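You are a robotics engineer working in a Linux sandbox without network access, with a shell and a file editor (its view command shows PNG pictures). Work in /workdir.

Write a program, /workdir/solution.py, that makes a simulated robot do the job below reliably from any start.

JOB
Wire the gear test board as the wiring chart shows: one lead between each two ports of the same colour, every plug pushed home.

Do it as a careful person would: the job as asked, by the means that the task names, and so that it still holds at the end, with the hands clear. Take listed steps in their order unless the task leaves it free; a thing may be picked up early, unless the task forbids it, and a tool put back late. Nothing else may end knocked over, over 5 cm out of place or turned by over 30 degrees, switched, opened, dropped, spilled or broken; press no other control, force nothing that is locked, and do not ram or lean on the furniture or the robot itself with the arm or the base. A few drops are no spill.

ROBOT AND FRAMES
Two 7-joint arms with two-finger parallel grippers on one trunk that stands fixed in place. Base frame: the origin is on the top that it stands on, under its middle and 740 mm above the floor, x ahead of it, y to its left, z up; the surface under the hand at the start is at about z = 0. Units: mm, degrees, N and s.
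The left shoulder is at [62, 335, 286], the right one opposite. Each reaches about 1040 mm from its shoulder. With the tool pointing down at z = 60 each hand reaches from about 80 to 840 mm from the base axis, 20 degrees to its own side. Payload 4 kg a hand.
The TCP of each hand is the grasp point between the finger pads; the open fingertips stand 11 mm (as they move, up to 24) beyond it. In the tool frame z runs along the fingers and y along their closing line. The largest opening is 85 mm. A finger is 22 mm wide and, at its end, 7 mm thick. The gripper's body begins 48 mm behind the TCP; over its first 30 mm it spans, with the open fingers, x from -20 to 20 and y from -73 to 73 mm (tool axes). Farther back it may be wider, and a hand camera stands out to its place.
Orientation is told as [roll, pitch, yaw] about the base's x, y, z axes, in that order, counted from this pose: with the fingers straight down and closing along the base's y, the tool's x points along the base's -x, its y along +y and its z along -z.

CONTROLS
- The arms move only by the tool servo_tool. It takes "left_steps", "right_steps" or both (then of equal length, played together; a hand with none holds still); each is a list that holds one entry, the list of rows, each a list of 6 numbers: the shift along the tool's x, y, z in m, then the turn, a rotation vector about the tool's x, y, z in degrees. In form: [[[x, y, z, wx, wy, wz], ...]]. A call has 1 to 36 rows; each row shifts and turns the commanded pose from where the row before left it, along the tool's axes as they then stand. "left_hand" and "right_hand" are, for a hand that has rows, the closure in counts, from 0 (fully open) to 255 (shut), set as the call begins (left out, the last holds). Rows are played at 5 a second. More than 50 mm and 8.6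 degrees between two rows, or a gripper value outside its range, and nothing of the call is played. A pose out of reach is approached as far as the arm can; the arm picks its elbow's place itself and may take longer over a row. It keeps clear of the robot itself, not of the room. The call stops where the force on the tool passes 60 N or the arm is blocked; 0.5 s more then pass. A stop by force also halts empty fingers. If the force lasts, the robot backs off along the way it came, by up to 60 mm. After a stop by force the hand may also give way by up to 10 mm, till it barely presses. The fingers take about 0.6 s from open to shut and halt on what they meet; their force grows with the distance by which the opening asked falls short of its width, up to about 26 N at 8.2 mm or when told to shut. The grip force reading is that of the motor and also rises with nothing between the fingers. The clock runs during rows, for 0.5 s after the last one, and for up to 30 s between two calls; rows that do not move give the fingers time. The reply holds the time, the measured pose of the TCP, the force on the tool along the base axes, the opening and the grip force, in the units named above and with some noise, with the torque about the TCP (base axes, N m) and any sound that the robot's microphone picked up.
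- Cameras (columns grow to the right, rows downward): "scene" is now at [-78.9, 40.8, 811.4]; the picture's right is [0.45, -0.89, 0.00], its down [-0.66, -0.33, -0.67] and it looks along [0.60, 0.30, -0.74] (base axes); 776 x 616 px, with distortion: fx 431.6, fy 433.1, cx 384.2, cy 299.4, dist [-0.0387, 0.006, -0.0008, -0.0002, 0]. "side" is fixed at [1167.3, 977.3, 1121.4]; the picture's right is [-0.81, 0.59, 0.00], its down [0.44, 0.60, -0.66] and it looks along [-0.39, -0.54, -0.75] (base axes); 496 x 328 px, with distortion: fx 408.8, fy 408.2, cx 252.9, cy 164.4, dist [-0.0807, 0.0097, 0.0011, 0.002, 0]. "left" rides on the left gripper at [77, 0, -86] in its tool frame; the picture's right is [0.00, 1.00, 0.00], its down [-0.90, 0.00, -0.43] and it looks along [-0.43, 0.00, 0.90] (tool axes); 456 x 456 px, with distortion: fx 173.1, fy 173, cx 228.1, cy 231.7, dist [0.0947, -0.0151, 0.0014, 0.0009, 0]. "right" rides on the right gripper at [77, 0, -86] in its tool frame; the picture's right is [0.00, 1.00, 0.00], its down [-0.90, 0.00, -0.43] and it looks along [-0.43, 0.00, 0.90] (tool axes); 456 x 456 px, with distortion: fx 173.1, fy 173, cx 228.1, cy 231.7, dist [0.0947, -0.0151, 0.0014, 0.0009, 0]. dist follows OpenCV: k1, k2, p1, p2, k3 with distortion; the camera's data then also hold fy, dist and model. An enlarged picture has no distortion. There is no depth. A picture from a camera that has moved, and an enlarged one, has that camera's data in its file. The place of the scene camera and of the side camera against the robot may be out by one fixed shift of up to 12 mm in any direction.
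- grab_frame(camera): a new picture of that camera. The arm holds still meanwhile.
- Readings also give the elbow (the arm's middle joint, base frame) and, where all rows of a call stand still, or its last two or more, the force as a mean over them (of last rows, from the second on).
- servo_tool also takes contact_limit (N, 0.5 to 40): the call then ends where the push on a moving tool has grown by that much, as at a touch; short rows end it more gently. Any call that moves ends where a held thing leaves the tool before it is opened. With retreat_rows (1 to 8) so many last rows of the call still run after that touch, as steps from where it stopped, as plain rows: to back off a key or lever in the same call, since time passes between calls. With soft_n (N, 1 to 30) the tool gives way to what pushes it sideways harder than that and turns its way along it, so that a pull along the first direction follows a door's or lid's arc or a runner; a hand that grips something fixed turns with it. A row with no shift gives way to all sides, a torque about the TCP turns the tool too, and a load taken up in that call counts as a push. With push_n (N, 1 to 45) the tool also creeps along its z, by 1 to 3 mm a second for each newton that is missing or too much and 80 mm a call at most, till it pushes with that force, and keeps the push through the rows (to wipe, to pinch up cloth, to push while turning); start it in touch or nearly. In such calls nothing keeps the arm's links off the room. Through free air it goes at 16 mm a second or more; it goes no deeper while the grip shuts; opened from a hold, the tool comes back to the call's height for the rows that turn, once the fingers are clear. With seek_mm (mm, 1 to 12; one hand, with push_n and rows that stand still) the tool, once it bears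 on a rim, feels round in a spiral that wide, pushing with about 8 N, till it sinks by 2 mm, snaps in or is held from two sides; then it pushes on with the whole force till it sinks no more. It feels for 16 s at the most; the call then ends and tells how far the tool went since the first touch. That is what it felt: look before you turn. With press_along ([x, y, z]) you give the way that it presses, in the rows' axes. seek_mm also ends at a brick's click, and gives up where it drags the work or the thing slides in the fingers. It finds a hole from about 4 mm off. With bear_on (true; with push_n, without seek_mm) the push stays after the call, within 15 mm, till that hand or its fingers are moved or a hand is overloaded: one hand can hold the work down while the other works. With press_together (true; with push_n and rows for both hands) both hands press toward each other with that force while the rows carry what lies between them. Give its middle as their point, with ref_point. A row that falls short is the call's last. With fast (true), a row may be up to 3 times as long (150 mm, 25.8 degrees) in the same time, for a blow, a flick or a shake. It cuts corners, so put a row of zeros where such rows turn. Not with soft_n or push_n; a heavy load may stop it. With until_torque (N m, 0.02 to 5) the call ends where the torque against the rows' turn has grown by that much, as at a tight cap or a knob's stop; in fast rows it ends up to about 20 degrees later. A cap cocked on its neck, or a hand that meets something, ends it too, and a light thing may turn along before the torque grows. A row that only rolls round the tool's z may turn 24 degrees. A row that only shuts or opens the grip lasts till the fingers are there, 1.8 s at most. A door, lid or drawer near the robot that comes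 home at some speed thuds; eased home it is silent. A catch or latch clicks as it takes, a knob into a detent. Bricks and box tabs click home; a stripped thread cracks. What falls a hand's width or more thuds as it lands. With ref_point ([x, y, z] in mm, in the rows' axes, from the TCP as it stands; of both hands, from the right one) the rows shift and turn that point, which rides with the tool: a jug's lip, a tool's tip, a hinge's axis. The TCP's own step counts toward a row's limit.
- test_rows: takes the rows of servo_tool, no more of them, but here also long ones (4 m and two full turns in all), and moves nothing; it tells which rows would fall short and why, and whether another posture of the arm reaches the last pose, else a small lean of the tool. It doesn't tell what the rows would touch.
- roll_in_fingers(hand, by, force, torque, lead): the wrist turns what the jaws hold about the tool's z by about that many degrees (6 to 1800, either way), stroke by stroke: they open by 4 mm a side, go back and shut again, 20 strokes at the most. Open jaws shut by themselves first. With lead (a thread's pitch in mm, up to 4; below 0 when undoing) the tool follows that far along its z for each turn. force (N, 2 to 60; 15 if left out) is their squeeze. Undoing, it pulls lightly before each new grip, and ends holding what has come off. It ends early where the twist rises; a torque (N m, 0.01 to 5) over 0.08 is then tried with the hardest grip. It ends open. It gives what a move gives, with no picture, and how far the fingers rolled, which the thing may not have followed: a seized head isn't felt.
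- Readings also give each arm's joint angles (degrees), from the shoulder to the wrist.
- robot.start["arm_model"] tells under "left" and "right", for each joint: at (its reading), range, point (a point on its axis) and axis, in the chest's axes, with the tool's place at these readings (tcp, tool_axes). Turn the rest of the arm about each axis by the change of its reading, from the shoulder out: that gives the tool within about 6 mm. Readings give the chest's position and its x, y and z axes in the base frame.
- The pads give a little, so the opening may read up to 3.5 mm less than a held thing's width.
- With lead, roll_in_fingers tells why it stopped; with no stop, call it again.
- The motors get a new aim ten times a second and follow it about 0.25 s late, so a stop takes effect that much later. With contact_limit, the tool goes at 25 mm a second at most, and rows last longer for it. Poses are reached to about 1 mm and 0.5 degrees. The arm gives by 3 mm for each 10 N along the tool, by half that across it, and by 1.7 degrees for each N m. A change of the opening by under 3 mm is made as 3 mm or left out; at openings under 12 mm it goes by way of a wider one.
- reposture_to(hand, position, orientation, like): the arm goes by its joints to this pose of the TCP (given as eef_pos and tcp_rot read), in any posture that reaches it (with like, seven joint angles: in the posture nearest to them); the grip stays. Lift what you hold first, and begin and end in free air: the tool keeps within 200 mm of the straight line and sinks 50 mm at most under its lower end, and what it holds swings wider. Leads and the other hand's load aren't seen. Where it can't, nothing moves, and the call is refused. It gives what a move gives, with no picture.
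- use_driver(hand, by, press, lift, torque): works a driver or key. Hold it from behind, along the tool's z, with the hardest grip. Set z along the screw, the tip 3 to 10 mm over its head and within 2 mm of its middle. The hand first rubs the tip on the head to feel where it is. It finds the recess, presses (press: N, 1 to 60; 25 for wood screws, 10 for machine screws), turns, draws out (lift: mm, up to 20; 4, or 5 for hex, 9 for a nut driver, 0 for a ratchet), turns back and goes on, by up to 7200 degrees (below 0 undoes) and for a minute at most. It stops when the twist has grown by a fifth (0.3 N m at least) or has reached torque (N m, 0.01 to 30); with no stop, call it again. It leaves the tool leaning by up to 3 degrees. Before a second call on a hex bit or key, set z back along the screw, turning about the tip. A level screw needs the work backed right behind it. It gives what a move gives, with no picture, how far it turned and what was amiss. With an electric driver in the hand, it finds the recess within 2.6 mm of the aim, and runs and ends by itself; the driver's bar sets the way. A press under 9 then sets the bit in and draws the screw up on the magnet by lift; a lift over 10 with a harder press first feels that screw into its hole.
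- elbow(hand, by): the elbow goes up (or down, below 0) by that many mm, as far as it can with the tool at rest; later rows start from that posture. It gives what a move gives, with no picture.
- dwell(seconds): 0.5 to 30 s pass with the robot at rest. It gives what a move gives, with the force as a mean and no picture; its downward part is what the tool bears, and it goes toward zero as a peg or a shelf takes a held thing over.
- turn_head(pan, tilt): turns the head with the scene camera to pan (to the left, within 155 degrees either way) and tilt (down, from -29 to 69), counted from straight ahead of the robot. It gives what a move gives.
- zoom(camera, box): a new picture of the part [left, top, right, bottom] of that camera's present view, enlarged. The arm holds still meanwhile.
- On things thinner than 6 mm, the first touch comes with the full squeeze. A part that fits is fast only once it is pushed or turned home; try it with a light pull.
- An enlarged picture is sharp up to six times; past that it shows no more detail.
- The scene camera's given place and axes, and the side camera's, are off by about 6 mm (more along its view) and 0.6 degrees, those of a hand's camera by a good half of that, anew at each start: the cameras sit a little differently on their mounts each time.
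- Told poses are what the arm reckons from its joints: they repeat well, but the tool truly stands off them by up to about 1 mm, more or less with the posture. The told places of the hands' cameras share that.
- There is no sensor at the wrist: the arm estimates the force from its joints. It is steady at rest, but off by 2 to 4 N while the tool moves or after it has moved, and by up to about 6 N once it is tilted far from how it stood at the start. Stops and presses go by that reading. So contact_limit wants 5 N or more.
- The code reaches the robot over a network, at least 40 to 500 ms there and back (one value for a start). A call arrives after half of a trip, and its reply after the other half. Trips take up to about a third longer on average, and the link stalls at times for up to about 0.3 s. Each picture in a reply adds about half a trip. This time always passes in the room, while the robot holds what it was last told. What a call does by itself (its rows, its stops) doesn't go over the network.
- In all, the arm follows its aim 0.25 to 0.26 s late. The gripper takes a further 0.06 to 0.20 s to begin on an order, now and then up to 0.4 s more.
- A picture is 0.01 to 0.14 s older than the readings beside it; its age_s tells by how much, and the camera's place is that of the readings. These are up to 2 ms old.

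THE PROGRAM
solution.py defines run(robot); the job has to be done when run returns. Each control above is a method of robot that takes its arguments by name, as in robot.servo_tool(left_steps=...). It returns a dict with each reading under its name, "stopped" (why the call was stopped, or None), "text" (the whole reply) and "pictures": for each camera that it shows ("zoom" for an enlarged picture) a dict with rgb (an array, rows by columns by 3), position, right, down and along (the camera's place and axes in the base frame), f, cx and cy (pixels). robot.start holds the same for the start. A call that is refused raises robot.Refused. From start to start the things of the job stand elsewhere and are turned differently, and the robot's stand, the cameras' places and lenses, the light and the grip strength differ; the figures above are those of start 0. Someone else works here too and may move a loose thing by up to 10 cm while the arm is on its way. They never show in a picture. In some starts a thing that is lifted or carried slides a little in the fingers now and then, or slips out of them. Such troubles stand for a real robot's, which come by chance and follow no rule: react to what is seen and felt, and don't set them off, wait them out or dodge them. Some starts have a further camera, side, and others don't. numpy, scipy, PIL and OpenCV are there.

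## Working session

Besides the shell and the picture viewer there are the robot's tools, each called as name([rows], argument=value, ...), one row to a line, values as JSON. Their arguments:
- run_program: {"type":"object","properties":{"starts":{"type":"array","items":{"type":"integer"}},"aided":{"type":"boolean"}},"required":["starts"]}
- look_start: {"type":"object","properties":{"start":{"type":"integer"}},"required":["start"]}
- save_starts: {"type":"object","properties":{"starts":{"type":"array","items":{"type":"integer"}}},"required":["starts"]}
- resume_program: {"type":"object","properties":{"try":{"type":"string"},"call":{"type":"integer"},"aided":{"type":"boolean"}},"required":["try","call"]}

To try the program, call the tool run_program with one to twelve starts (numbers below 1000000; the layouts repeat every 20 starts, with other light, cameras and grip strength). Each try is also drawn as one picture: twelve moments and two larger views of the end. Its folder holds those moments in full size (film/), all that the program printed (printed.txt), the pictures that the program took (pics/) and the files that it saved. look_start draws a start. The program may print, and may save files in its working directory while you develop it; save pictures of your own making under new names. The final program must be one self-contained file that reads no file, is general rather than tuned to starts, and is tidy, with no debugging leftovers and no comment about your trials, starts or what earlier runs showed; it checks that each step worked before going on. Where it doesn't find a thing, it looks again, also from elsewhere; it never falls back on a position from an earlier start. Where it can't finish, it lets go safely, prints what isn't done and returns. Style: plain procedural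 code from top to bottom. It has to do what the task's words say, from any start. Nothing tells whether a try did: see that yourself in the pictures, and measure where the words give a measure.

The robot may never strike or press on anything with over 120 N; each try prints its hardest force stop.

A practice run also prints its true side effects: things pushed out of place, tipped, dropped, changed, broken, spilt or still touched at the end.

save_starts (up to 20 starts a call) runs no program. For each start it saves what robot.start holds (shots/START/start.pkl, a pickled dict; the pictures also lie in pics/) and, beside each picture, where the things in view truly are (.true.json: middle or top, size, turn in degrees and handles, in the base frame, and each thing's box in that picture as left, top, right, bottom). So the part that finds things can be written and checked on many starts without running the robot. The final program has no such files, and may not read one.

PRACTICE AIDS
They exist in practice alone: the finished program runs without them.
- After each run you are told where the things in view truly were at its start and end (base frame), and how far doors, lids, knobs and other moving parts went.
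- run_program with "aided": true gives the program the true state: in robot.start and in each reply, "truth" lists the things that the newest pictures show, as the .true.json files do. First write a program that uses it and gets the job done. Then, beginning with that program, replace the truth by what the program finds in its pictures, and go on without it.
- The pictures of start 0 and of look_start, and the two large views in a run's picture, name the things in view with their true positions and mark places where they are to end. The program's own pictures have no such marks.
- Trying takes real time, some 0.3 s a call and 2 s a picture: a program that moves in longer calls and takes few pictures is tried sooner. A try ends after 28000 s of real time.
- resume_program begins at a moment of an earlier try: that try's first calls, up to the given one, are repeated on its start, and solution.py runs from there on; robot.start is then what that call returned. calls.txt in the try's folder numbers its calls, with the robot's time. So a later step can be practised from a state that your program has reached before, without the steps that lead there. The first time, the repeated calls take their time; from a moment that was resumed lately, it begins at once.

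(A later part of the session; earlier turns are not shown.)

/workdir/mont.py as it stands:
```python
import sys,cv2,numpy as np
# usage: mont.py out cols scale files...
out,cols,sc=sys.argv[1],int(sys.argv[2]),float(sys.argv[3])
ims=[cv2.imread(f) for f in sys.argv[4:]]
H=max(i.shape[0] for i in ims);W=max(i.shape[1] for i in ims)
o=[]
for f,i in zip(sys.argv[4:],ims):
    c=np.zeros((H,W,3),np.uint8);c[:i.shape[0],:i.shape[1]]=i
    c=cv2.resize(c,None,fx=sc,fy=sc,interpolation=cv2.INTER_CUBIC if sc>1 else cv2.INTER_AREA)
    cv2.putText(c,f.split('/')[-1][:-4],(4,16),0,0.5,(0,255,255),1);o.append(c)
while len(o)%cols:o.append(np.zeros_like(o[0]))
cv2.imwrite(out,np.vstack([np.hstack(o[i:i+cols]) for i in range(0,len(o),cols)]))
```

```bash
cd /workdir && sed -n 420,440p src/e_handle.py && cat src/d_survey.py && cat src/z_debug.py && cat lg.py pushes.py ed.py build.py
```

```text
    job = SimpleNamespace(robot=robot, reading=robot.start, aim={}, working="left", board=None, board_for={},
                          mount={hand: np.zeros(6) for hand in HANDS}, table_height={hand: 0.0 for hand in HANDS},
                          seated=set(), unseated=set(), leads=[], tails={}, poor_surveys=0,
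                          tries=Counter(), setbacks=[], bad_grips=[], bad_spots=[])
    job.shots = 0  #DBG
    raise_arms(job)
    if not (find_board(job) and all(calibrate(job, hand) for hand in HANDS)):
        print("The board was not found; nothing is wired.")
        return
    wire_board(job)
    survey(job, overview(job))  #DBG
    print("seated", len(job.seated), "setbacks", len(job.setbacks), "put downs", len(job.bad_spots))  #DBG


# ---------------------------------------------------------------- surveying and planning

def overview(job):
    """Pictures of the ports and all the leads from one point high above; it differs after a poor survey."""
    out, along, height = ((100, 320, 345), (95, 240, 325), (95, 400, 345))[job.poor_surveys % 3]
    go_to(job, "left", board_point(job, out, along, height), tool_axes(job.board.yaw, lean=-8), opening=90)
    return [take_view(job, "left", [left, 72, left + 184, 256]) for left in (0, 136, 272)]


def clearest_view(views, point):
    return min(views, key=lambda view: abs(project(view, point)[0] - view.rgb.shape[1] / 2))


def pair_ports(job, views):
    """The pairs of ports whose rings have the same colour."""
    across = np.array([-8.5, -7.5, -6.5, 6.5, 7.5, 8.5])[None, :, None] * job.board.along
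    tints = []
    for centre in job.board.ports:
        colour = np.log(np.median(colours_at(clearest_view(views, centre), centre + across)[0][0], 0) + 25)
        tints.append(colour - colour.mean())
    cost = np.linalg.norm(np.array(tints)[:, None] - tints, axis=-1)
    pairs = sorted(tuple(sorted(pair)) for pair in cheapest_pairing(cost, range(len(tints)))[1])
    log("pairs", pairs, [round(cost[p], 2) for p in pairs], "next", np.sort(cost, 1)[:, 2].min().round(2))  #DBG
    return pairs


def standing_out(view, board, port):
    """How far a plug in a port stands out beyond its seat, or None where the port is empty."""
    depths = np.arange(12, 48, 0.25)
    across = np.array([-1.5, 0, 1.5])[:, None, None] * board.along
    rgb, shown = colours_at(view, board.ports[port] + across + depths[:, None] * board.out)
    red, blue = rgb.mean(0)[:, 0], rgb.mean(0)[:, 2]
    edge = 28 + int(np.argmax([blue[k - 10:k].mean() - blue[k:k + 10].mean() for k in range(28, len(depths) - 28)]))
    barrel, boot = np.median(blue[edge - 28:edge - 4]), np.median(red[edge + 6:edge + 28])
    # The boot hides the barrel's end up to its own upper edge.
    end = slide_to_height(view.eye, board.ports[port] + depths[edge] * board.out, board.origin[2] + 3.8)
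    gap = (end - board.origin) @ board.out - 2 * BARREL_HALF - SEAT_GAP
    is_plug = barrel > 2 * boot and barrel > 0.66 * np.median(red[edge - 28:edge - 4])
    return gap if shown.all() and is_plug and gap < 11 else None


def same_plug(one, other, distance=6, turn=15):
    return np.linalg.norm(one.place - other.place) < distance and abs(wrap(one.yaw - other.yaw)) < turn


def loose_plugs(job, table):
    """The plugs in a map, without those in the ports and without what lies beyond the table's edge."""
    ported = [job.board.ports[port] + out * job.board.out for port in job.seated | job.unseated for out in (8, 14, 20, 25)]
    ported = slide_to_height(table.eye, np.reshape(ported, (-1, 3)), PLUG_RADIUS)
    return [plug for plug in find_plugs(table) if board_coordinates(job, plug.place)[0] < 310
            and not (np.linalg.norm(ported - plug.seen, axis=1) < 6).any()]


def pairing_costs(job, plugs, anchors, traces):
    """How unlike the two ends of one lead any two of the loose plugs and half-wired ports are."""
    # One more item stands in for an end that is not seen.
    cost = np.full((len(traces) + len(traces) % 2,) * 2, UNTRACED)
    for i, ends in enumerate(traces):
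        for j, (value, _) in ends.items():
            back = traces[j].get(i, (UNTRACED,))[0] if i < len(plugs) else value
            cost[i, j] = cost[j, i] = min((min(value, UNTRACED) + min(back, UNTRACED)) / 2, min(value, back) + 4)
    for (i, one), (j, other) in itertools.permutations(enumerate(plugs), 2):
        gap = other.place - one.place
        if abs(wrap(one.yaw - other.yaw)) < 8 and abs(gap @ heading(one.yaw)) < 6 and 32 < np.linalg.norm(gap) < 44:
            cost[i, j] -= 4
        if any(same_plug(one, a) and same_plug(other, b) for lead in job.leads for a, b in (lead, lead[::-1])):
            cost[i, j] -= 4
    for (i, plug), (j, port) in itertools.product(enumerate(plugs), enumerate(anchors, len(plugs))):
        if job.partner[port] in job.tails and same_plug(plug, job.tails[job.partner[port]], 15, 40):
            cost[i, j] = cost[j, i] = cost[i, j] - 4
    return cost


def survey(job, views):
    """Note the loose leads as pairs of plugs, and the loose ends of half-wired leads by the ports they go to."""
    table = job.table = table_map(views, job.board, board_point(job, -20, -180, 0), (400, 960), 1.0)
    plugs, taken = loose_plugs(job, table), job.seated | job.unseated
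    anchors = [port for port in taken if job.partner[port] not in taken]
    traces = [trace_cable(table, plug.place + PLUG_HALF * heading(plug.yaw), plug.yaw, plugs) for plug in plugs]
    traces += [trace_cable(table, job.board.ports[port] + (BARREL_HALF + PLUG_HALF) * job.board.out, job.board.yaw, plugs)
               for port in anchors]
    cost = pairing_costs(job, plugs, anchors, traces)
    pairs = [tuple(sorted(pair)) for pair in cheapest_pairing(cost, range(len(cost)))[1]]
    sure = [pair for pair in pairs if cost[pair] < UNTRACED - 2]
    # With all the plugs in sight, the two ends that are left over belong together.
    if len(plugs) + len(taken) == len(job.partner) and len(sure) >= len(pairs) - 1:
        sure = pairs
    else:
        job.poor_surveys += 1
    job.plugs, job.leads, job.tails = plugs, [], {}
    for i, j in sure:
        if i >= len(plugs) or j >= len(traces):
            continue
        cable = traces[i][j][1] if j in traces[i] else traces[j][i][1][::-1] if i in traces[j] else None
        plugs[i].cable = cable
        if j < len(plugs):
            plugs[j].cable = None if cable is None else cable[::-1]
            plugs[i].mate, plugs[j].mate = plugs[j], plugs[i]
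            job.leads.append((plugs[i], plugs[j]))
        else:
            anchor = anchors[j - len(plugs)]
            plugs[i].mate = make_plug(job.board.ports[anchor] + BARREL_HALF * job.board.out, job.board.yaw)
            job.tails[job.partner[anchor]] = plugs[i]
    log_survey(job, views, table, plugs, anchors, cost, job.leads, job.tails)  #DBG


def loop_line(job, pair):
    """Roughly where the cable of a wired pair of ports will run, seen from above."""
    first, last = PORT_SPACING[list(pair)]
    turn = np.linspace(0, np.pi, 40)
    out = 36 + (140 - 0.2 * (last - first)) * np.sin(turn) ** 0.8
    along = (first + last) / 2 - (last - first) / 2 * np.sign(np.cos(turn)) * abs(np.cos(turn)) ** 0.6
    return job.board.origin + out[:, None] * job.board.out + along[:, None] * job.board.along


def crowding(plug, line, room):
    """From 0 to 1, how close a line of points comes to a plug's barrel."""
    if line is None:
        return 0.0
    offsets = line[:, :2] - plug.place[:2]
    gaps = np.hypot(np.maximum(abs(offsets @ heading(plug.yaw)[:2] - 3) - 12, 0), offsets @ heading(plug.yaw + 90)[:2])
    return float(np.clip((room - gaps.min()) / (0.6 * room), 0, 1))


def plug_line(plug):
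    return plug.place + np.linspace(-PLUG_HALF, PLUG_HALF, 9)[:, None] * heading(plug.yaw)


def hemmed_in(job, plug):
    """From 0 to 1, how little room other plugs and cables leave for the fingers at a plug."""
    others = [other for other in job.plugs if other is not plug]
    return max([crowding(plug, plug_line(other), 28) for other in others]
               + [crowding(plug, other.cable[:40], 14) for other in others if other.cable is not None], default=0.0)


def cables_cross(one, other):
    return one.cable is not None and other.cable is not None and cdist(one.cable[:, :2], other.cable[:, :2]).min() < 5


def failures(job, plug):
    return sum(same_plug(plug, failed, 15, 30) for failed in job.setbacks)


def plan_next(job, leads, pairs):
    """The lead and pair of ports to wire next, in an order that drags little and keeps loose plugs uncovered."""
    loops = [loop_line(job, pair) for pair in pairs]
    own = np.zeros((len(leads), len(pairs)))
    covers = np.zeros((len(pairs), len(leads)))
    blocks = np.zeros((len(leads), len(leads)))
    for i, lead in enumerate(leads):
        middle = np.mean([board_coordinates(job, plug.place)[1] for plug in lead])
        for k, pair in enumerate(pairs):
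            own[i, k] = ((middle - PORT_SPACING[list(pair)].mean()) / 70) ** 2
            covers[k, i] = 4 * sum(crowding(plug, loops[k], 32) for plug in lead)
        hemmed = min(hemmed_in(job, plug) for plug in lead)
        for j, other in enumerate(leads):
            if j != i:
                blocks[i, j] = 8 * hemmed * cables_cross(lead[0], other[0]) + sum(
                    3 * crowding(plug, other[0].cable, 16) + 3 * sum(crowding(plug, plug_line(near), 24) for near in other)
                    for plug in lead)
    setbacks = [3 * sum(failures(job, plug) for plug in lead) for lead in leads]
    known = {}

    def cheapest(left, open_pairs):
        if not left or not open_pairs:
            return 0.0, None, None
        if (left, open_pairs) not in known:
            options = []
            covered = covers[:, left].sum(1)
            for i in left:
                blocked = blocks[i, left].sum() + setbacks[i] * (len(left) == len(leads))
                rest = tuple(j for j in left if j != i)
                for k in open_pairs:
                    later = cheapest(rest, tuple(m for m in open_pairs if m != k))[0]
                    options.append((own[i, k] + covered[k] - covers[k, i] + blocked + 0.98 * later, i, k))
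            known[left, open_pairs] = min(options)
        return known[left, open_pairs]

    total, i, k = cheapest(tuple(range(len(leads))), tuple(range(len(pairs))))
    log("plan total %.1f own %.1f" % (total, own[i, k]), "pair", pairs[k])  #DBG
    return leads[i], pairs[k]


def first_plug(job, lead, pair):
    """Which plug of a lead goes first, and to which port of the pair, so that its cable does not cover the other."""
    ends = sorted(lead, key=lambda plug: board_coordinates(job, plug.place)[1])
    options = []
    for plug, port, side in zip(ends, pair, (-1, 1)):
        away = side * (PORT_SPACING[port] - board_coordinates(job, plug.mate.place)[1])
        cost = max(35 - away, 0) + 0.2 * max(away - 100, 0) + 50 * hemmed_in(job, plug) + 60 * failures(job, plug)
        options.append((cost, port, plug))
    return min(options, key=lambda option: option[:2])[:0:-1]


def next_task(job):
    """The plug to take next and its port, or None; a half-wired lead is finished first, unless that keeps failing."""
    pairs = [pair for pair in job.pairs if not set(pair) & (job.seated | job.unseated)]
    if job.tails:
        port = min(job.tails, key=lambda port: job.tries[port])
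        if job.tries[port] < 4 or not (job.leads and pairs):
            return job.tails[port], port
    return first_plug(job, *plan_next(job, job.leads, pairs)) if job.leads and pairs else None


def log(*a):
    import re
    t = " ".join(str(x) for x in a)
    t = re.sub(r"np\.(?:float\d+|int\d+)\(([^)]*)\)", r"\1", t).replace("np.", "").replace("'", "")
    t = re.sub(r"(\.\d\d)\d+", r"\1", t)
    print(" ".join(t.split()), file=open("log.txt", "a"))


np.set_printoptions(suppress=True)


def log_move(job, hand, goal, n):
    r = job.reading
    extra = [l for l in r['text'].split('\n') if not l.startswith(('left_', 'right_', 'chest', 'head', 'time_s', 'left joints', 'right joints'))]
    print("   ", hand[0], r['time_s'], n, "goal", np.round(goal, 1).tolist(), r[hand + '_eef_pos'], r[hand + '_tcp_rot'], 'F', r[hand + '_wrist_force'], 'op', r[hand + '_opening'],
          'q', r[hand + '_joint angles'], 'el', r[hand + '_elbow'], r['stopped'], extra, file=open("log.txt", "a"))


def log_survey(job, views, table, plugs, anchors, cost, leads, tails):
    job.nsurvey = getattr(job, "nsurvey", 0) + 1
    grid = level_grid(table.corner, table.dark.shape, PLUG_RADIUS)
    im = np.zeros(table.dark.shape + (3,), np.uint8)
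    for v in (views[0], views[2], views[1]):
        rgb, ok = colours_at(v, grid)
        im[ok] = rgb[ok]
    px = lambda P: tuple(int(v) for v in ((P[:2] - table.corner)[::-1]))
    for i, p in enumerate(plugs):
        cv2.putText(im, str(i), px(p.seen - 28 * heading(p.yaw)), 0, .4, (0, 0, 255))
    for p, col in [(l[0], (0, 255, 0)) for l in leads] + [(t, (255, 0, 255)) for t in tails.values()]:
        if p.cable is not None:
            cv2.polylines(im, [np.array([px(q) for q in slide_to_height(table.eye, p.cable, PLUG_RADIUS)])], False, col, 1)
    cv2.imwrite("s%02d.jpg" % job.nsurvey, im[:, :, ::-1])
    idx = {id(p): i for i, p in enumerate(plugs)}
    log("SURVEY", job.nsurvey, "shot", job.shots, "t", job.reading["time_s"], "plugs", len(plugs), "seated", len(job.seated), "minlike", round(min([p.likeness for p in plugs], default=9), 2),
        "leads", [(idx[id(a)], idx[id(b)], round(cost[idx[id(a)], idx[id(b)]])) for a, b in leads],
        "tails", [(k, idx[id(p)], np.sort(cost[len(plugs) + anchors.index(job.partner[k])])[:2].round().tolist()) for k, p in tails.items()],
        "gaps", [(p, None if g is None else round(float(g), 1)) for p in range(16) for g in [standing_out(clearest_view(views, job.board.ports[p]), job.board, p)] if g is not None or p in job.seated])


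def log_close(job, table, near, plug):
    log("close", job.shots, [((p.place - plug.place)[:2].round(1).tolist(), round(wrap(p.yaw - plug.yaw)), round(p.likeness, 2)) for p in near])
    cv2.imwrite("c%03d.jpg" % job.shots, (np.stack([table.black, table.dark, table.white], -1) * 255).astype(np.uint8))


def log_take(grip, touch, floor, width):
    log("take c%.1f st%d op%d%s%s touch %.1f floor %.1f width %.1f" % (grip.cost, grip.station, grip.opening, " direct" * bool(grip.direct), " beside" * bool(grip.beside), touch, floor, width),
        *([grip.point.round(), round(grip.yaw), list(vars(grip.stance).values())] if grip.station > 30 else []))


def log_held(job, centre):
    things = job.truth["things"] if isinstance(job.truth, dict) else job.truth or []
    near = [t for t in things if t["name"] == "white plug" and np.linalg.norm(t["centre"] - centre) < 15]
    log("shot", job.shots, [((t["centre"] - centre).round(1), t.get("tilt"), t.get("yaw")) for t in near])
import sys,re
# usage: lg.py run [from-survey [to-survey]]  compact log; routine lines are dropped unless 'all' is given
args=[a for a in sys.argv[1:] if a!='all']; full='all' in sys.argv
run=args[0]; lo=int(args[1]) if len(args)>1 else 0; hi=int(args[2]) if len(args)>2 else 999
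blocks=[[]]
for l in open(f'runs/{run}/log.txt'):
    if l.startswith('SURVEY'): blocks.append([])
    if l.startswith('    '):
        m=re.search(r'stopped in.*?: (.{0,60})',l)
        g=re.search(r'goal \[.*?, .*?, (.*?)\]',l)
        if m and not (float(g.group(1))<26 and 'changed by' in m.group(1)): blocks[-1].append('  STOP '+re.sub(r' q \[.*','',l.strip())+' '+m.group(1)[:45])
    else: blocks[-1].append(l.rstrip())
for n,b in enumerate(blocks):
    if not lo<=n<=hi or not b: continue
    t='\n'.join(b)
    routine=n>0 and t.count('\nwire')==1 and 'push home' in t and 'STOP' not in t and 'check' not in t
    if routine and not full and len(args)==1: continue
    for l in b:
        if l.startswith('SURVEY'):
            gaps=re.findall(r'\((\d+), (None|-?[\d.]+)\)',l[l.index('gaps'):])
            l=l[:l.index('gaps')]+' '.join(f'{p}:{g}' for p,g in gaps if g=='None' or float(g)>1.7)
            l=l.replace(', ',',')
        if l.startswith(('hole','plan','pairs')) and not full: continue
        if l.startswith('push home') and not full: l='push home '+l.split()[-1]
        if l.startswith('calib'): l=re.sub(r'\[[\d, ]*\]','',l,count=1)
        print(l[:230])
import sys,re,glob,numpy as np
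def pushes(run):
    L=open(f'runs/{run}/log.txt').read().split('\n'); out=[]
    for i,l in enumerate(L):
        if l.startswith('wire'): port=int(l.split()[1])
        if l.startswith('take'): st=re.search(r'st(?:ation: )?(-?\d+)',l); st=st and int(st.group(1))
        if l.startswith('push'):
            n=len(re.findall(r'-?[\d.]+:-?\d+\(',l)); rows=[]
            for m in L[i-n:i]:
                if not m.startswith('    '): continue
                v=[np.array(eval(x)) for x in re.findall(r'\[[-\d., ]+\]',m)[:4]]; rows.append(np.concatenate(v))
            out.append((port,st,L[i-1].split()[0],l,np.array(rows)))
    return out
if __name__=='__main__':
  for run in sys.argv[1:]:
    print(run)
    for port,st,hand,l,r in pushes(run):
        k=[j for j,x in enumerate(re.findall(r'\)S?',l)) if 'S' in x]; k=k[0]-1 if k else len(r)-1
        if k<len(r)-1 and k>0 and r[k-1,3]-r[k,3]>2: k-=1
        print(f' p{port:2d}{hand} st{st} F {r[k,9]-r[0,9]:4.0f} Fy {r[k,10]-r[0,10]:3.0f} Fz {r[k,11]-r[0,11]:3.0f} dy {r[k,4]-r[0,1]:4.1f} dz {r[k,5]-r[0,2]:4.1f} aimdy {r[k,1]-r[0,1]:4.1f} aimdz {r[k,2]-r[0,2]:4.1f} lead {r[k,3]-r[k,0]:4.1f} rot {r[k,6]:4.1f} {r[k,7]:4.1f} {(r[k,8]+360)%360-180:4.1f}',l.split()[1])
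def edit(f,*pairs):
    f='/workdir/src/'+f
    t=open(f).read()
    for a,b in pairs:
        assert t.count(a)==1,(f,a,t.count(a))
        t=t.replace(a,b)
    open(f,'w').write(t)
import sys,glob,re
final='final' in sys.argv
t=''.join(open(f).read() for f in sorted(glob.glob('src/[a-y]_*.py')))
if final: t=''.join(l for l in t.splitlines(True) if '#DBG' not in l)
else: t+=open('src/z_debug.py').read()
for a in sys.argv:
    if a.startswith('exp='): t+='\n\n'+open(a[4:]).read()
open('solution.py','w').write(t)
compile(t,'solution.py','exec'); print(len(t.splitlines()),'lines')
```

```bash
cd /workdir && cat src/b_vision.py; cat shots.py; ls runs | tail -20
```

```text
# ---------------------------------------------------------------- cameras

def heading(angle):
    """The level unit vector at an angle from the base's x axis."""
    angle = np.radians(angle)
    return np.stack([np.cos(angle), np.sin(angle), 0 * angle], -1)


def wrap(angle):
    return (angle + 180.0) % 360.0 - 180.0


def make_view(picture, mount):
    """A picture with its camera's pose, corrected by the mount's turn and shift."""
    told = Rotation.from_matrix(np.array([picture[k] for k in ("right", "down", "along")], float).T).as_matrix()
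    return SimpleNamespace(
        picture=picture, rgb=np.asarray(picture["rgb"], np.float32), f=picture["f"],
        middle=np.array([picture["cx"], picture["cy"]]), finger_row=picture["cy"] + FINGER_SLOPE * picture["f"],
        eye=np.array(picture["position"], float) + told @ mount[3:],
        axes=told @ Rotation.from_rotvec(mount[:3], degrees=True).as_matrix())


def project(view, points):
    local = (np.asarray(points, float) - view.eye) @ view.axes
    return view.middle + view.f * local[..., :2] / np.maximum(local[..., 2:], 1e-3)


def in_picture(view, pixels, margin=1.0):
    return ((pixels > margin) & (pixels < np.array(view.rgb.shape[1::-1]) - 1 - margin)).all(-1)


def colours_at(view, points):
    """The picture's colours at a table of points, and which of them it shows."""
    pixels = project(view, points).astype(np.float32)
    rgb = cv2.remap(view.rgb, pixels[..., 0], pixels[..., 1], cv2.INTER_LINEAR, borderMode=cv2.BORDER_REPLICATE)
    return rgb, in_picture(view, pixels)


def slide_to_height(eye, points, height):
    """Where the sight lines from the eye through the points reach a height."""
    points = np.asarray(points, float)
    return eye + (points - eye) * (height - eye[2]) / (points[..., 2:] - eye[2])


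def level_grid(corner, size, height, scale=1.0):
    x, y = np.meshgrid(np.arange(0, size[0], 1 / scale), np.arange(0, size[1], 1 / scale), indexing="ij")
    return np.stack([x + corner[0], y + corner[1], np.full_like(x, height)], -1)


def disc(diameter):
    return cv2.getStructuringElement(cv2.MORPH_ELLIPSE, (int(diameter) | 1,) * 2)


# ---------------------------------------------------------------- the board

def make_board(x, y, z, yaw):
    origin, out, along = np.array([x, y, z]), heading(yaw), heading(yaw + 90)
    return SimpleNamespace(origin=origin, yaw=yaw, out=out, along=along, ports=origin + PORT_SPACING[:, None] * along)


def spot_board(views):
    """The board's rough pose from the row of coloured rings, or None."""
    corner, size = (300, -500), (500, 1400)
    grid = level_grid(corner, size, PORT_HEIGHT)
    rings = np.zeros(size, np.float32)
    for view in views:
        rgb, shown = colours_at(view, grid)
        chroma = cv2.blur(rgb.max(-1) - rgb.min(-1), (2, 3))
        inner = np.minimum(np.roll(chroma, 7, 1), np.roll(chroma, -7, 1))
        outer = np.maximum(np.roll(chroma, 15, 1), np.roll(chroma, -15, 1))
        rings = np.maximum(rings, np.clip((inner - outer) / 35, 0, 1) * shown)
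    rings = cv2.GaussianBlur(rings, (0, 0), 1.5)
    best = (0.0,)
    for yaw in np.arange(-15, 15.01, 0.5):
        shifts = np.rint(PORT_SPACING[:, None] * heading(yaw + 90)[:2]).astype(int)
        total = sum(np.roll(rings, -shift, (0, 1)) for shift in shifts)
        i, j = np.unravel_index(total.argmax(), size)
        best = max(best, (total[i, j], corner[0] + i, corner[1] + j, yaw))
    return make_board(best[1], best[2], PORT_HEIGHT, best[3]) if best[0] > 5 else None


def fit_ring(view, centre, board):
    """The middle of a port's ring in the board's face and the ring's colour, or None."""
    angles = np.linspace(0, 2 * np.pi, 72, endpoint=False)
    unit = np.stack([np.cos(angles), np.sin(angles)], -1)
    spokes = unit @ np.array([board.along, UP])
    nearby = centre + np.mgrid[-12:12.1:1.5, -18:18.1:1.5].reshape(2, -1).T @ np.array([board.along, UP])
    inside, outside = (colours_at(view, nearby[:, None] + reach * spokes[::3])[0] for reach in (7.3, 13))
    spread, contrast = (np.linalg.norm(rgb - np.median(inside, 1)[:, None], axis=2) for rgb in (inside, outside))
    centre = nearby[np.argmax(np.percentile(contrast, 25, axis=1) - 2 * np.percentile(spread, 85, axis=1))]
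    radius = RING_RADIUS
    for span in (3.5, 2.5, 1.5):
        radii = np.arange(radius - span, radius + span, 0.1)
        profiles, shown = colours_at(view, centre + spokes[:, None] * radii[:, None])
        if not shown.all():
            return None
        colour = np.median(colours_at(view, centre + 7.3 * spokes[None])[0][0], 0)
        face = np.median(profiles[:, -1], 0)
        contrast = np.linalg.norm(colour - face)
        if contrast < 25:
            return None
        share = (profiles - face) @ (colour - face) / contrast ** 2
        edge = []
        for k in np.flatnonzero(np.linalg.norm(profiles[:, -1] - face, axis=1) < 0.3 * contrast):
            for j in np.flatnonzero((share[k, :-1] >= 0.5) & (share[k, 1:] < 0.5))[-1:]:
                edge.append(unit[k] * (radii[j] + 0.1 * (share[k, j] - 0.5) / (share[k, j] - share[k, j + 1])))
        if len(edge) < 25:
            return None
        fit = least_squares(lambda c: np.linalg.norm(edge - c[:2], axis=1) - c[2], [0, 0, radius],
                            loss="soft_l1", f_scale=0.1)
        centre = centre + fit.x[0] * board.along + fit.x[1] * UP
        radius = float(np.clip(fit.x[2], RING_RADIUS - 1, RING_RADIUS + 1))
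    return (centre, colour) if len(edge) > 45 and np.median(abs(fit.fun)) < 0.2 else None


def cheapest_pairing(cost, items):
    """The way of pairing up the items with the lowest total cost: (total, pairs)."""
    best = [np.inf, []]
    floor = {i: min((cost[i][j] for j in items if j != i), default=0) / 2 for i in items}

    def extend(rest, total, pairs):
        if not rest:
            best[:] = total, pairs
            return
        for mate in sorted(rest[1:], key=lambda j: cost[rest[0]][j]):
            others = [i for i in rest[1:] if i != mate]
            subtotal = total + cost[rest[0]][mate]
            if subtotal + sum(floor[i] for i in others) < best[0] - 1e-6:
                extend(others, subtotal, pairs + [(rest[0], mate)])

    extend(sorted(items, key=floor.get), 0.0, [])
    return best


# ---------------------------------------------------------------- the leads

def make_plug(place, yaw):
    """A plug whose boot points toward yaw; its cable's path and the lead's other plug are filled in once known."""
    return SimpleNamespace(place=place, yaw=wrap(yaw), cable=None, mate=None)


def table_map(views, board, corner, size, scale):
    """The table from above, at the plugs' height: how dark, how black (cable, boot) and how white (barrel)."""
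    grid = level_grid(corner, size, PLUG_RADIUS, scale)
    in_front = (grid - board.origin) @ board.out > 9
    layers, weight = np.zeros((3,) + in_front.shape, np.float32), np.zeros(in_front.shape, np.float32)
    for view in views:
        rgb, shown = colours_at(view, grid)
        shown &= in_front & (project(view, grid)[..., 1] < view.finger_row)
        if not shown.any():
            continue
        rgb[~shown] = np.median(rgb[shown], 0)
        ground = cv2.medianBlur(rgb.astype(np.uint8), int(45 * scale) | 1) + np.float32(1)
        red, blue = rgb[..., 0] + 1, rgb[..., 2] + 1
        shade = red / cv2.morphologyEx(red, cv2.MORPH_CLOSE, disc(15 * scale))
        greyer = blue / red - ground[..., 2] / ground[..., 0]
        dark = (0.75 - shade) / 0.4
        black = np.minimum(dark, np.maximum((greyer - 0.02) / 0.15, (0.3 - shade) / 0.1))
        white = np.minimum((greyer - 0.05) / 0.17, (blue / ground[..., 2] - 0.75) / 0.4)
        trust = np.minimum(cv2.distanceTransform(shown.astype(np.uint8), cv2.DIST_L2, 3), 10 * scale)
        layers += trust * np.clip([dark, black, white], 0, 1)
        weight += trust
    dark, black, white = layers / np.maximum(weight, 1e-3)
    line = np.where((weight > 0) | ~in_front, np.minimum(cv2.GaussianBlur(dark, (0, 0), 0.7 * scale) / 0.8, 1), 0.55)
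    return SimpleNamespace(dark=dark, black=black, white=white, line=line,
                           corner=np.array(corner[:2], float), scale=scale, eye=views[0].eye)


def read_map(table, layer, points):
    cells = (np.asarray(points)[..., :2] - table.corner) * table.scale
    return map_coordinates(layer, np.moveaxis(cells, -1, 0), order=1)


def plug_points(places, yaws, along, across):
    """Points of plugs: along counts from the barrel's middle toward the boot."""
    along, across = (v.ravel()[:, None] for v in np.meshgrid(along, across))
    yaws = np.asarray(yaws, float)[..., None]
    return np.asarray(places)[..., None, :2] + along * heading(yaws)[..., :2] + across * heading(yaws + 90)[..., :2]


def plug_likeness(table, places, yaws, step=4.0):
    """How much the map looks like a plug at these places, with its boot toward these yaws."""
    def mean(layer, along, across):
        return read_map(table, layer, plug_points(places, yaws, along, across)).mean(-1)

    length = np.arange(-12, 12.1, step)
    barrel = mean(table.white, length, [-4.6, -2.5, 0, 2.5, 4.6])
    flanks = mean(table.white, length, [-6.6, 6.6])
    ends = mean(table.white, [-14.5, 14.5], [-4.5, -3, 3, 4.5])
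    boot = mean(table.dark, [14.5, 16, 17.5], [-2.5, 0, 2.5]) + mean(table.dark, [19, 21], [-1.2, 1.2])
    return barrel - 0.35 * flanks - 0.35 * ends + 0.25 * boot


def settle_plug(table, place, yaw):
    """The best fit near a rough one."""
    start = np.array([place[0], place[1], yaw])
    fit = minimize(lambda v: -plug_likeness(table, v[:2], v[2], 2.0), start, method="Nelder-Mead",
                   options=dict(initial_simplex=start + np.vstack([np.zeros(3), np.diag([1.5, 1.5, 5])]), xatol=0.05))
    seen, axis = np.array([fit.x[0], fit.x[1], PLUG_RADIUS]), heading(fit.x[2])
    # The barrel's ends are seen by their upper rims, which seem shifted away from the camera.
    plug = make_plug(seen + axis * 0.8 * PLUG_RADIUS * ((table.eye - seen) @ axis) / (table.eye[2] - PLUG_RADIUS), fit.x[2])
    plug.seen, plug.likeness = seen, -fit.fun
    return plug


def find_plugs(table):
    """The plugs that lie on the table."""
    white = cv2.morphologyEx((table.white > 0.5).astype(np.uint8), cv2.MORPH_CLOSE, disc(5 * table.scale))
    stride = max(1, int(table.scale))
    core = cv2.erode(white, disc(5 * table.scale))[::stride, ::stride]
    near_dark = cv2.dilate(table.dark, np.ones((int(33 * table.scale),) * 2))[::stride, ::stride] > 0.7
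    places = np.argwhere((core > 0) & near_dark) * stride / table.scale + table.corner
    places = places[::1 + len(places) // 6000]
    if not len(places):
        return []
    yaws = np.arange(-180, 180, 10.0)
    scores = np.array([plug_likeness(table, places, np.full(len(places), yaw), 6.0) for yaw in yaws])
    best, turn = scores.max(0), yaws[scores.argmax(0)]
    plugs = []
    while best.max() > 0.6:
        k = best.argmax()
        plug = settle_plug(table, places[k], turn[k])
        offsets = places - plug.seen[:2]
        best[(abs(offsets @ heading(plug.yaw)[:2]) < 20) & (abs(offsets @ heading(plug.yaw + 90)[:2]) < 7.5)] = 0
        best[k] = 0
        if plug.likeness > 0.92 and all(np.linalg.norm(plug.place - p.place) > 8 for p in plugs):
            plugs.append(plug)
    return plugs


def trace_cable(table, start, yaw, plugs):
    """Follow the dark line from a boot; gives {index of the plug it may end in: (cost, path)}."""
    step, beam = 4.0, 250
    turns = np.array([0, -4, 4, -9, 9, -15, 15, -23, 23.0])
    boots = np.array([p.place + PLUG_HALF * heading(p.yaw) for p in plugs]).reshape(-1, 3)
    boot_yaws = np.array([p.yaw for p in plugs])
    paths = np.array([[start + side * heading(yaw + 90)] for side in (0, -1, 1, -2.5, 2.5)])
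    yaws, costs, bends = np.full(len(paths), float(yaw)), np.zeros(len(paths)), np.zeros(len(paths))
    ends = {}
    for n in range(1, int((CABLE_LENGTH + 45) / step)):
        parents = np.repeat(np.arange(len(paths)), len(turns))
        turn = np.tile(turns, len(paths))
        yaws = yaws[parents] + turn
        tips = paths[parents, -1] + step * heading(yaws)
        tips[:, 2] = CABLE_RADIUS + (start[2] - CABLE_RADIUS) * (1 + np.cos(np.pi * min(n * step / 110, 1))) / 2
        seen = slide_to_height(table.eye, np.stack([tips, (tips + paths[parents, -1]) / 2]), PLUG_RADIUS)
        cover = np.maximum(read_map(table, table.line, seen), 0.6 * read_map(table, table.white, seen)).mean(0)
        costs = costs[parents] + 2 * (1 - cover) ** 2 + (turn / 28) ** 2 + ((turn - bends[parents]) / 30) ** 2
        order = np.argsort(costs)
        cells = np.rint(np.column_stack([tips[order, :2] / 1.5, yaws[order] / 8])).astype(int)
        keep = order[np.sort(np.unique(cells @ [1 << 24, 1 << 12, 1], return_index=True)[1])][:beam]
        paths = np.concatenate([paths[parents[keep]], tips[keep, None]], 1)
        yaws, costs, bends = yaws[keep], costs[keep], 0.5 * bends[parents[keep]] + 0.5 * turn[keep]
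        if n * step > CABLE_LENGTH - 70 and len(plugs):
            gaps = paths[:, -1, None, :2] - boots[:, :2]
            short = (gaps * heading(boot_yaws)[:, :2]).sum(-1)
            miss = np.hypot((gaps * heading(boot_yaws + 90)[:, :2]).sum(-1), np.maximum(abs(short) - step / 2, 0))
            askew = abs(wrap(yaws[:, None] + 180 - boot_yaws))
            excess = n * step + short - CABLE_LENGTH
            totals = costs[:, None] + (miss / 2) ** 2 + (askew / 20) ** 2 + 3 * np.log1p((excess / 6) ** 2) + (excess / 20) ** 2
            for j in np.flatnonzero(miss.min(0) < 10):
                k = totals[:, j].argmin()
                if totals[k, j] < ends.get(j, (np.inf,))[0]:
                    ends[j] = (totals[k, j], paths[k])
    return ends
import sys,glob,subprocess
# usage: shots.py run cols scale n...   (n = job.shots number)
run,cols,sc=sys.argv[1:4]
fs=sorted(glob.glob(f'runs/{run}/pics/*_zoom.png'),key=lambda f:int(f.split('/')[-1].split('_')[0]))
subprocess.run(['python','mont.py','v/m.png',cols,sc]+[fs[int(n)-1] if n.isdigit() else f'runs/{run}/{n}.jpg' for n in sys.argv[4:]])
008_start13
008_start14
008_start15
008_start16
008_start17
008_start18
008_start19
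009_start0
009_start4
010_start0
010_start3
010_start4
010_start8
011_start0
012_start0
012_start1
012_start2
012_start3
012_start4
012_start8
```

```bash
cd /workdir && for s in 0 2 3 4 8; do echo "=== $s"; python lg.py 012_start$s | cut -c1-200; done
```

```text
=== 0
calib left 24  [ 0.29 0.11 0.02 -1.22 2.83 3.87 550.52 -25.65 30.01 0.08] rms 0.13
calib right 12  [ 0.06 0.23 -0.11 -2.95 0.79 -2.07 549.01 -26.75 29.99 0.06] rms 0.06
SURVEY 16 shot 88 t 694.0 plugs 1 seated 15 minlike 1.21 leads [] tails [(11,0,[7.0,40.0])] 
wire 11 [638. 381. 6.] -32 [left, 0, 0, 0, True_, -1.0]
close 89 [([-0.2, -0.3], -1, 1.28)]
take c7.1 st28 op16 touch 3.2 floor 0.2 width 5.7
put down [650. 464. 6.] 0
wire 11 [650. 464. 6.] 0 [left, 0, 0, 0, True_, -0.90]
close 90 [([-10.5, -1.4], -50, 1.49)]
SURVEY 18 shot 101 t 770.2 plugs 0 seated 16 minlike 9 leads [] tails [] 
=== 2
calib left 26  [ 0.12 0.28 -0.11 -0.76 -3.44 -2.04 550.14 -26.71 30. -0.03] rms 0.10
calib right 12  [ 0.17 0.19 0.13 -1.78 -0.53 1.11 549.11 -27.03 30.01 0.01] rms 0.06
SURVEY 7 shot 43 t 360.7 plugs 10 seated 6 minlike 1.22 leads [(2,3,-4),(8,9,-4),(4,5,-4),(6,7,-4),(0,1,-2)] tails [] 
wire 13 [695. 626. 6.] 4 [left, 0, 0, -9, False, 3.64]
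close 44 [([-3.5, 36.3], 3, 1.5), ([0.4, -1.9], 2, 1.5)]
take c3.0 st5 op21 touch 0.4 floor 0.5 width 10.8
put down [630. 547. 6.] 0
wire 13 [630. 547. 6.] 0 [left, 0, 0, 0, True_, -0.96]
close 45 [([0.7, 1.8], 1, 1.47)]
take c0.0 st5 op21 direct touch 0.4 floor 0.4 width 10.8
shot 46 []
held dip -0.2 nose -0.8 aside -0.4 [0.22 0.09]
push home -0.8:20(3,-4)
SURVEY 12 shot 69 t 623.2 plugs 5 seated 11 minlike 1.34 leads [(3,4,-4),(1,2,-3)] tails [(6,0,[5.0,40.0])] 
wire 6 [672. 202. 6.] -49 [left, 0, 0, 0, True_, -0.63]
close 70 [([0.5, -0.2], 1, 1.32)]
take c4.4 st22 op21 touch 0.5 floor 0.5 width 7.2
put down [650. 234. 6.] 0
wire 6 [650. 234. 6.] 0 [left, 0, 0, 0, True_, -0.94]
close 71 [([-1.9, 9.4], -42, 1.49)]
SURVEY 17 shot 94 t 838.9 plugs 1 seated 15 minlike 1.31 leads [] tails [(11,0,[4.0,40.0])] 
wire 11 [672. 393. 6.] -56 [left, 0, 0, 0, True_, -0.76]
close 95 [([-0.0, -0.2], 3, 1.32)]
take c1.7 st11 op21 direct beside touch 3.1 floor 0.2 width 10.8
shot 96 [(array([-2. , -0.2, 0.4]), 90, 90.0)]
held dip 0.2 nose -2.7 aside 0.0 [0.19 0.08]
put down [630. 473. 6.] 0
wire 11 [630. 473. 6.] 0 [left, 0, 0, 0, True_, -1.0]
close 97 [([-4.7, -9.9], -43, 1.5)]
SURVEY 18 shot 100 t 881.0 plugs 1 seated 15 minlike 1.16 leads [] tails [(11,0,[5.0,40.0])] 
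wire 11 [628. 464. 6.] -45 [left, 0, 0, 0, True_, -1.0]
close 101 [([-1.6, 0.9], 4, 1.35)]
take c4.8 st28 op21 touch 3.0 floor 0.2 width 2.4
  STOP l 900.6 12 goal [708.4, 443.2, 75.0] [668.8, 441.7, 73.2] [0.5, -0.2, 154.7] F [1.3, -3.7, 0.3] op 2.4 the force on the tool changed by as much as w
put down [643. 454. 6.] -25
wire 11 [643. 454. 6.] -25 [left, 0, 0, 0, True_, -1.0]
close 102 [([-6.7, 2.1], -15, 1.26)]
take c8.0 st-10 op16 beside touch 3.4 floor 0.2 width 10.8
put down [690. 453. 6.] 0
wire 11 [690. 453. 6.] 0 [left, 0, 0, 0, True_, -0.40]
close 103 [([-1.2, -2.0], -38, 1.46)]
  STOP l 941.0 1 goal [682.3, 451.5, 120.0] [677.1, 450.3, 108.7] [0.8, -3.2, -179.9] F [-4.2, -2.3, -1.3] op 43.6 the arm was blocked; the commanded pose is no
SURVEY 20 shot 114 t 992.5 plugs 0 seated 16 minlike 9 leads [] tails [] 
=== 3
calib left 25  [ 0.03 0.07 -0.18 -1.8 -0.05 -1.02 549.3 -26.82 29.99 -0.03] rms 0.15
calib right 12  [ -0.21 0.11 -0.06 1.53 3.15 -4.34 550.55 -26.2 29.98 -0.1 ] rms 0.06
SURVEY 3 shot 23 t 129.9 plugs 14 seated 2 minlike 1.29 leads [(9,10,-4),(6,11,-4),(2,5,-4),(3,4,-3),(0,1,-3),(7,8,-3),(12,13,2)] tails [] 
wire 2 [722. 70. 6.] 16 [left, 0, 0, -9, False, 4.07]
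close 24 [([-10.1, 38.2], -1, 1.5), ([-0.7, 0.8], -2, 1.5), ([5.5, -35.7], -11, 1.5)]
take c3.0 st5 op21 touch 0.3 floor 0.3 width 10.8
put down [659. 50. 6.] 0
wire 2 [659. 50. 6.] 0 [left, 0, 0, 0, True_, -0.23]
close 25 [([0.8, 2.3], 1, 1.49), ([43.5, 63.4], -22, 1.1)]
take c0.0 st5 op21 direct touch 0.3 floor 0.3 width 10.8
shot 26 [(array([ 0.2, -0.1, -0.5]), 90, 90.0)]
held dip 0.2 nose -0.0 aside -0.1 [0.22 0.12]
push home -0.2:21(-4,-6)
SURVEY 5 shot 34 t 229.3 plugs 12 seated 4 minlike 1.29 leads [(7,10,-4),(6,8,-4),(0,1,-4),(2,3,-3),(4,5,-3),(9,11,2)] tails [] 
wire 0 [731. -4. 6.] 6 [right, 0, 0, -17, False, 4.42]
close 35 [([-1.7, 39.6], -3, 1.5), ([-0.2, 1.7], -2, 1.5)]
take c3.0 st5 op21 touch 0.4 floor 0.0 width 10.8
put down [669. -27. 6.] 0
wire 0 [669. -27. 6.] 0 [right, 0, 0, 0, True_, -0.40]
close 36 [([1.4, -1.1], -9, 1.49)]
take c0.0 st5 op21 direct touch 0.7 floor 0.7 width 10.8
shot 37 [(array([-0.8, -0.6, -0.5]), 91, 90.0)]
held dip 0.2 nose 0.2 aside -0.5 [0.21 0.13]
push home -0.2:22(2,-3)
SURVEY 8 shot 50 t 375.4 plugs 9 seated 7 minlike 1.28 leads [(4,5,-4),(0,1,-4),(7,8,2),(3,6,5)] tails [(12,2,[3.0,40.0])] 
wire 12 [586. 411. 6.] 21 [left, 0, 0, 9, False, 3.12]
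close 51 [([-0.2, 0.2], 1, 1.41)]
take c3.0 st5 op21 touch 0.4 floor 0.2 width 10.8
put down [610. 495. 6.] 0
wire 12 [610. 495. 6.] 0 [left, 0, 0, 0, True_, -1.0]
close 52 [([-0.7, -0.3], -2, 1.47)]
take c0.0 st5 op21 direct touch 0.2 floor 0.2 width 10.8
shot 53 []
held dip -0.2 nose -0.9 aside -0.4 [0.21 0.09]
push home -0.9:16(-0,-4)
SURVEY 15 shot 86 t 645.8 plugs 2 seated 14 minlike 1.25 leads [(0,1,1)] tails [] 
wire 9 [673. 512. 6.] 0 [left, 0, 0, 0, True_, -0.49]
close 87 [([0.5, 1.2], -2, 1.42), ([11.7, 14.4], 8, 1.45)]
take c2.7 st67 op16 touch 0.5 floor 0.5 width 1.9 [740. 508. 4.] -8 [left, 0, 0, -9, False, 3.79]
put down [690. 376. 6.] 0
SURVEY 18 shot 103 t 751.8 plugs 0 seated 16 minlike 9 leads [] tails [] 
=== 4
calib left 24  [ -0.31 0.15 -0.12 -1.7 1.08 2.56 499.45 -76.93 30.01 -0. ] rms 0.08
calib right 18  [ 0.2 0.26 -0.17 -1.56 -1.63 10.22 500.64 -76.7 30.02 0.17] rms 0.08
SURVEY 15 shot 84 t 696.7 plugs 2 seated 14 minlike 1.32 leads [(0,1,-4)] tails [] 
wire 13 [680. 521. 6.] 9 [left, 0, 0, -9, False, 3.80]
close 85 [([1.6, -0.3], 0, 1.5), ([-4.4, 36.8], 0, 1.5)]
take c3.0 st5 op21 touch 0.2 floor 0.5 width 10.9
put down [579. 497. 6.] 0
wire 13 [579. 497. 6.] 0 [left, 0, 0, 0, True_, -0.76]
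close 86 [([0.4, -0.1], -7, 1.48)]
take c0.0 st5 op21 direct touch 0.4 floor 0.4 width 10.9
shot 87 []
held dip 0.5 nose -0.0 aside -0.2 [0.23 0.09]
push home 0.0:17(2,-2)
SURVEY 17 shot 98 t 809.0 plugs 0 seated 16 minlike 9 leads [] tails [] 
=== 8
calib left 27  [ 0.21 -0.22 -0.21 2.24 -2.55 4.8 549.91 -27.59 30.02 -0.01] rms 0.13
calib right 11  [ 0.19 -0.11 0.11 -1.77 1.73 -4.94 550.59 -26.92 29.98 -0.27] rms 0.06
SURVEY 1 shot 13 t 53.2 plugs 16 seated 0 minlike 1.13 leads [(3,5,0),(9,10,1),(7,8,1),(1,2,1),(12,13,2),(4,6,3),(14,15,5),(0,11,13)] tails [] 
wire 1 [696. 1. 6.] 10 [right, 0, 0, -9, False, 3.42]
close 14 [([1.0, 1.5], -3, 1.5), ([6.1, -36.6], -2, 1.5)]
take c3.0 st5 op21 touch 0.3 floor 0.0 width 10.8
put down [650. 27. 6.] 0
wire 1 [650. 27. 6.] 0 [left, 0, 0, 0, True_, -0.26]
close 15 [([-1.5, 0.5], 8, 1.46)]
take c0.0 st5 op21 direct touch 0.5 floor 0.5 width 10.8
shot 16 [(array([ 0.7, 0.1, -0.5]), 90, 90.0)]
held dip 0.2 nose 0.4 aside -0.1 [0.19 0.12]
push home -0.6:22(-3,-3)
SURVEY 9 shot 54 t 389.0 plugs 8 seated 8 minlike 1.13 leads [(4,6,-3),(1,2,-1),(5,7,1),(0,3,8)] tails [] 
wire 13 [677. 640. 6.] 20 [left, 0, 0, -9, False, 3.43]
close 55 [([0.9, -1.6], 8, 1.5), ([-16.3, 32.7], 8, 1.5)]
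take c3.0 st5 op21 touch 0.6 floor 0.4 width 10.8
put down [630. 546. 6.] 0
wire 13 [630. 546. 6.] 0 [left, 0, 0, 0, True_, -0.96]
close 56 [([-0.1, -0.0], 0, 1.44)]
take c0.0 st5 op21 direct touch 0.5 floor 0.5 width 10.8
shot 57 []
held dip 0.5 nose 0.2 aside -0.0 [0.19 0.07]
push home 0.2:14(2,-5)
SURVEY 12 shot 70 t 518.5 plugs 5 seated 11 minlike 1.24 leads [(1,3,-1),(2,4,6)] tails [(9,0,[7.0,26.0])] 
wire 9 [774. 233. 6.] 152 [left, 180, 0, -9, False, 5.08]
close 71 [([1.0, 0.2], 1, 1.5), ([-21.8, -56.3], -154, 1.49), ([-20.4, -18.2], -157, 1.49)]
take c4.7 st22 op16 touch 0.7 floor 0.6 width 10.8
put down [610. 375. 6.] 60
wire 9 [610. 375. 6.] 60 [left, 0, 0, 0, True_, -1.0]
close 72 [([-8.1, 0.4], -2, 1.45)]
take c4.4 st22 op21 touch 0.5 floor 0.5 width 10.8
put down [630. 375. 6.] 0
wire 9 [630. 375. 6.] 0 [left, 0, 0, 0, True_, -1.0]
close 73 [([-12.0, -15.5], 8, 1.37)]
SURVEY 13 shot 76 t 580.6 plugs 5 seated 11 minlike 1.22 leads [(0,2,-2),(3,4,21)] tails [(9,1,[8.0,32.0])] 
wire 9 [688. 252. 6.] 79 [left, 0, 0, 0, True_, -0.55]
close 77 [([-0.6, 0.2], -1, 1.44), ([10.5, -9.3], -4, 1.4)]
take c7.3 st28 op21 touch 3.6 floor 0.5 width 6.5
put down [670. 315. 6.] 0
wire 9 [670. 315. 6.] 0 [left, 0, 0, 0, True_, -0.76]
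close 78 [([31.8, -50.8], 73, 1.5), ([-10.7, -14.2], 20, 1.43)]
SURVEY 15 shot 86 t 644.1 plugs 4 seated 12 minlike 1.25 leads [(0,2,-1),(1,3,7)] tails [] 
wire 4 [752. 177. 6.] -1 [left, 0, 0, -9, False, 3.98]
close 87 [([0.1, 0.2], 0, 1.5), ([1.3, 38.0], -4, 1.5)]
take c3.0 st5 op21 touch 0.6 floor 0.5 width 10.8
put down [690. 146. 6.] 0
wire 4 [690. 146. 6.] 0 [left, 0, 0, 0, True_, -0.20]
close 88 [([0.2, -0.7], -8, 1.46)]
take c0.0 st5 op21 direct touch 0.6 floor 0.6 width 10.8
shot 89 [(array([ 0.5, 0.8, -0.4]), 90, 90.0)]
held dip -0.2 nose 0.3 aside -0.0 [0.19 0.11]
push home -0.5:21(-2,-3)
SURVEY 19 shot 110 t 814.3 plugs 0 seated 16 minlike 9 leads [] tails [] 
```

```bash
cd /workdir && grep -n "^push\|^check\|^behind" runs/012_start1/log.txt | grep -v "push home" | cut -c1-700; grep -c . runs/012_start1/log.txt; grep "^push" runs/012_start1/log.txt | cut -c1-330 | head -8
```

```text
442:push short [-0. -1.7 -2. ] 12.8:3(1,-1) 10.7:2(1,-1) 9.1:2(1,-2) 8.2:4(1,-2) 7.1:7(1,-3) 6.7:11(0,-3) 6.6:12(-1,-3) 4.7:16(-3,-3) 4.0:18(-2,-4) 3.6:20(-2,-3) 2.8:23(-3,-4) 1.9:23(-3,-3) -0.0:24(-2,-2) -2.1:24(-3,-1)
449:check 5 80 2.15
453:behind, width 7.5
470:push short [ 0. 0.9 -2. ] 3.5:2(-1,1) 3.4:7(1,-1) 3.5:11(1,-1) 3.5:15(2,-0) 3.5:19(1,0) 3.2:22(1,0) 3.2:26(2,-1) 3.1:29(3,-1) 3.0:30(3,-1) 2.8:32(1,-5) 2.8:32(1,-4) 2.7:33(-2,-4) 2.6:33(-2,-2) 2.5:34(-2,-2) 2.3:35(-4,-3)
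475:check 5 81 2.17
511:check 5 90 2.40
515:behind, width 7.5
532:push short [ 0. 1.3 -2. ] 4.0:4(-0,-0) 4.0:8(-0,-0) 3.9:11(1,-0) 3.8:16(2,-0) 3.7:19(2,-1) 3.6:22(2,-1) 3.6:26(3,-2) 3.5:30(3,-7) 3.3:32(4,-6) 3.2:33(2,-5) 3.1:34(1,-4) 2.9:36(-0,-4) 2.8:36(-1,-4) 2.5:38(-2,-2) 2.3:38(-3,-2)
537:check 5 91 1.68
573:check 5 100 1.66
577:behind, width 7.5
594:push short [ 0. 1.3 -2. ] 3.5:2(0,1) 3.3:6(1,-0) 3.3:9(2,-0) 3.3:13(2,-0) 3.2:16(3,-1) 3.4:21(3,-1) 3.4:24(3,-1) 3.3:27(3,-1) 3.0:30(4,-0) 2.8:31(2,-4) 2.7:32(1,-3) 2.7:33(-0,-3) 2.5:34(-2,-2) 2.2:36(-2,-2) 2.1:36(-3,-1)
599:check 5 101 1.66
635:check 5 110 1.45
640
push home [-0. -0.4 -2. ] 13.6:1(-0,-2) 11.1:3(-2,-4) 10.0:2(-1,-3) 8.7:4(-1,-4) 7.7:7(-1,-5) 6.5:10(-0,-5) 6.0:13(-0,-4) 5.8:16(-2,-4) 5.3:19(-1,-4) 4.4:22(-0,-5) 2.0:22(1,-3) 0.3:22(0,-5)S 0.1:28(-1,-7)
push home [ 0. 1.7 -2. ] 14.3:1(0,-1) 9.9:2(0,-2) 9.3:5(0,-3) 8.1:7(1,-3) 7.6:10(1,-4) 6.5:13(2,-3) 6.0:16(2,-6) 5.5:19(2,-5) 5.1:22(2,-4) 4.5:25(3,-5) 0.5:22(2,-5)S 0.3:25(2,-6)
push home [-0. -0.9 -1.6] 12.5:0(0,-1) 10.1:0(0,-1) 9.0:-0(-0,-1) 7.6:2(0,-1) 6.3:4(-0,-2) 5.2:6(-1,-4) 4.5:9(-2,-3) 3.5:12(-1,-4) -0.0:10(-3,-2)S -0.7:12(-1,-2) -0.9:15(-1,-3)
push home [-0. -0.2 -1.2] 10.9:2(1,-1) 9.0:1(1,-1) 7.9:3(0,-2) 6.4:4(-0,-2) 5.2:7(-0,-1) 3.8:10(-1,-4) 2.5:10(0,-0) -0.2:11(0,-1)S -0.4:14(-0,-2)
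push home [ 0. 0.9 -2. ] 13.9:2(1,-1) 11.7:1(-1,-1) 10.3:2(-1,-1) 9.1:4(-0,-2) 8.6:7(0,-3) 8.1:10(-0,-4) 6.4:11(-0,-2) 5.8:14(1,-3) 5.3:18(1,-4) 4.8:20(1,-4) 4.2:22(2,-3) 0.1:20(1,-2)S -0.1:25(2,-5)
push home [ 0. 1.1 -2. ] 13.4:2(-0,-2) 11.9:0(-0,-1) 9.9:0(-1,-2) 8.9:3(-0,-2) 8.0:5(-0,-2) 7.7:8(0,-2) 7.6:13(1,-5) 5.3:13(3,-5) 5.1:16(2,-3) 4.7:19(1,-3) 3.8:22(2,-5) -0.0:17(1,-5)S -0.2:23(1,-6)
push home [ 0. 1. -1.5] 13.7:-1(1,-2) 11.8:-0(1,-2) 10.5:-0(1,-2) 8.6:-0(0,-1) 7.5:2(-0,-1) 7.0:6(1,-2) 5.5:7(1,-2) 4.6:9(1,-2) 3.7:12(2,-3) 0.7:11(1,-2)S -0.2:13(1,-1) -0.2:16(3,-2)
push home [ 0. 1.2 -2. ] 13.6:1(-0,-2) 11.6:1(0,-3) 9.7:3(-0,-3) 9.4:4(0,-2) 8.4:7(0,-3) 7.1:9(1,-4) 6.4:11(0,-4) 5.9:14(1,-3) 5.3:17(2,-5) 4.8:20(2,-4) 4.3:22(2,-5) 0.4:20(2,-3)S 0.2:23(1,-5)
```

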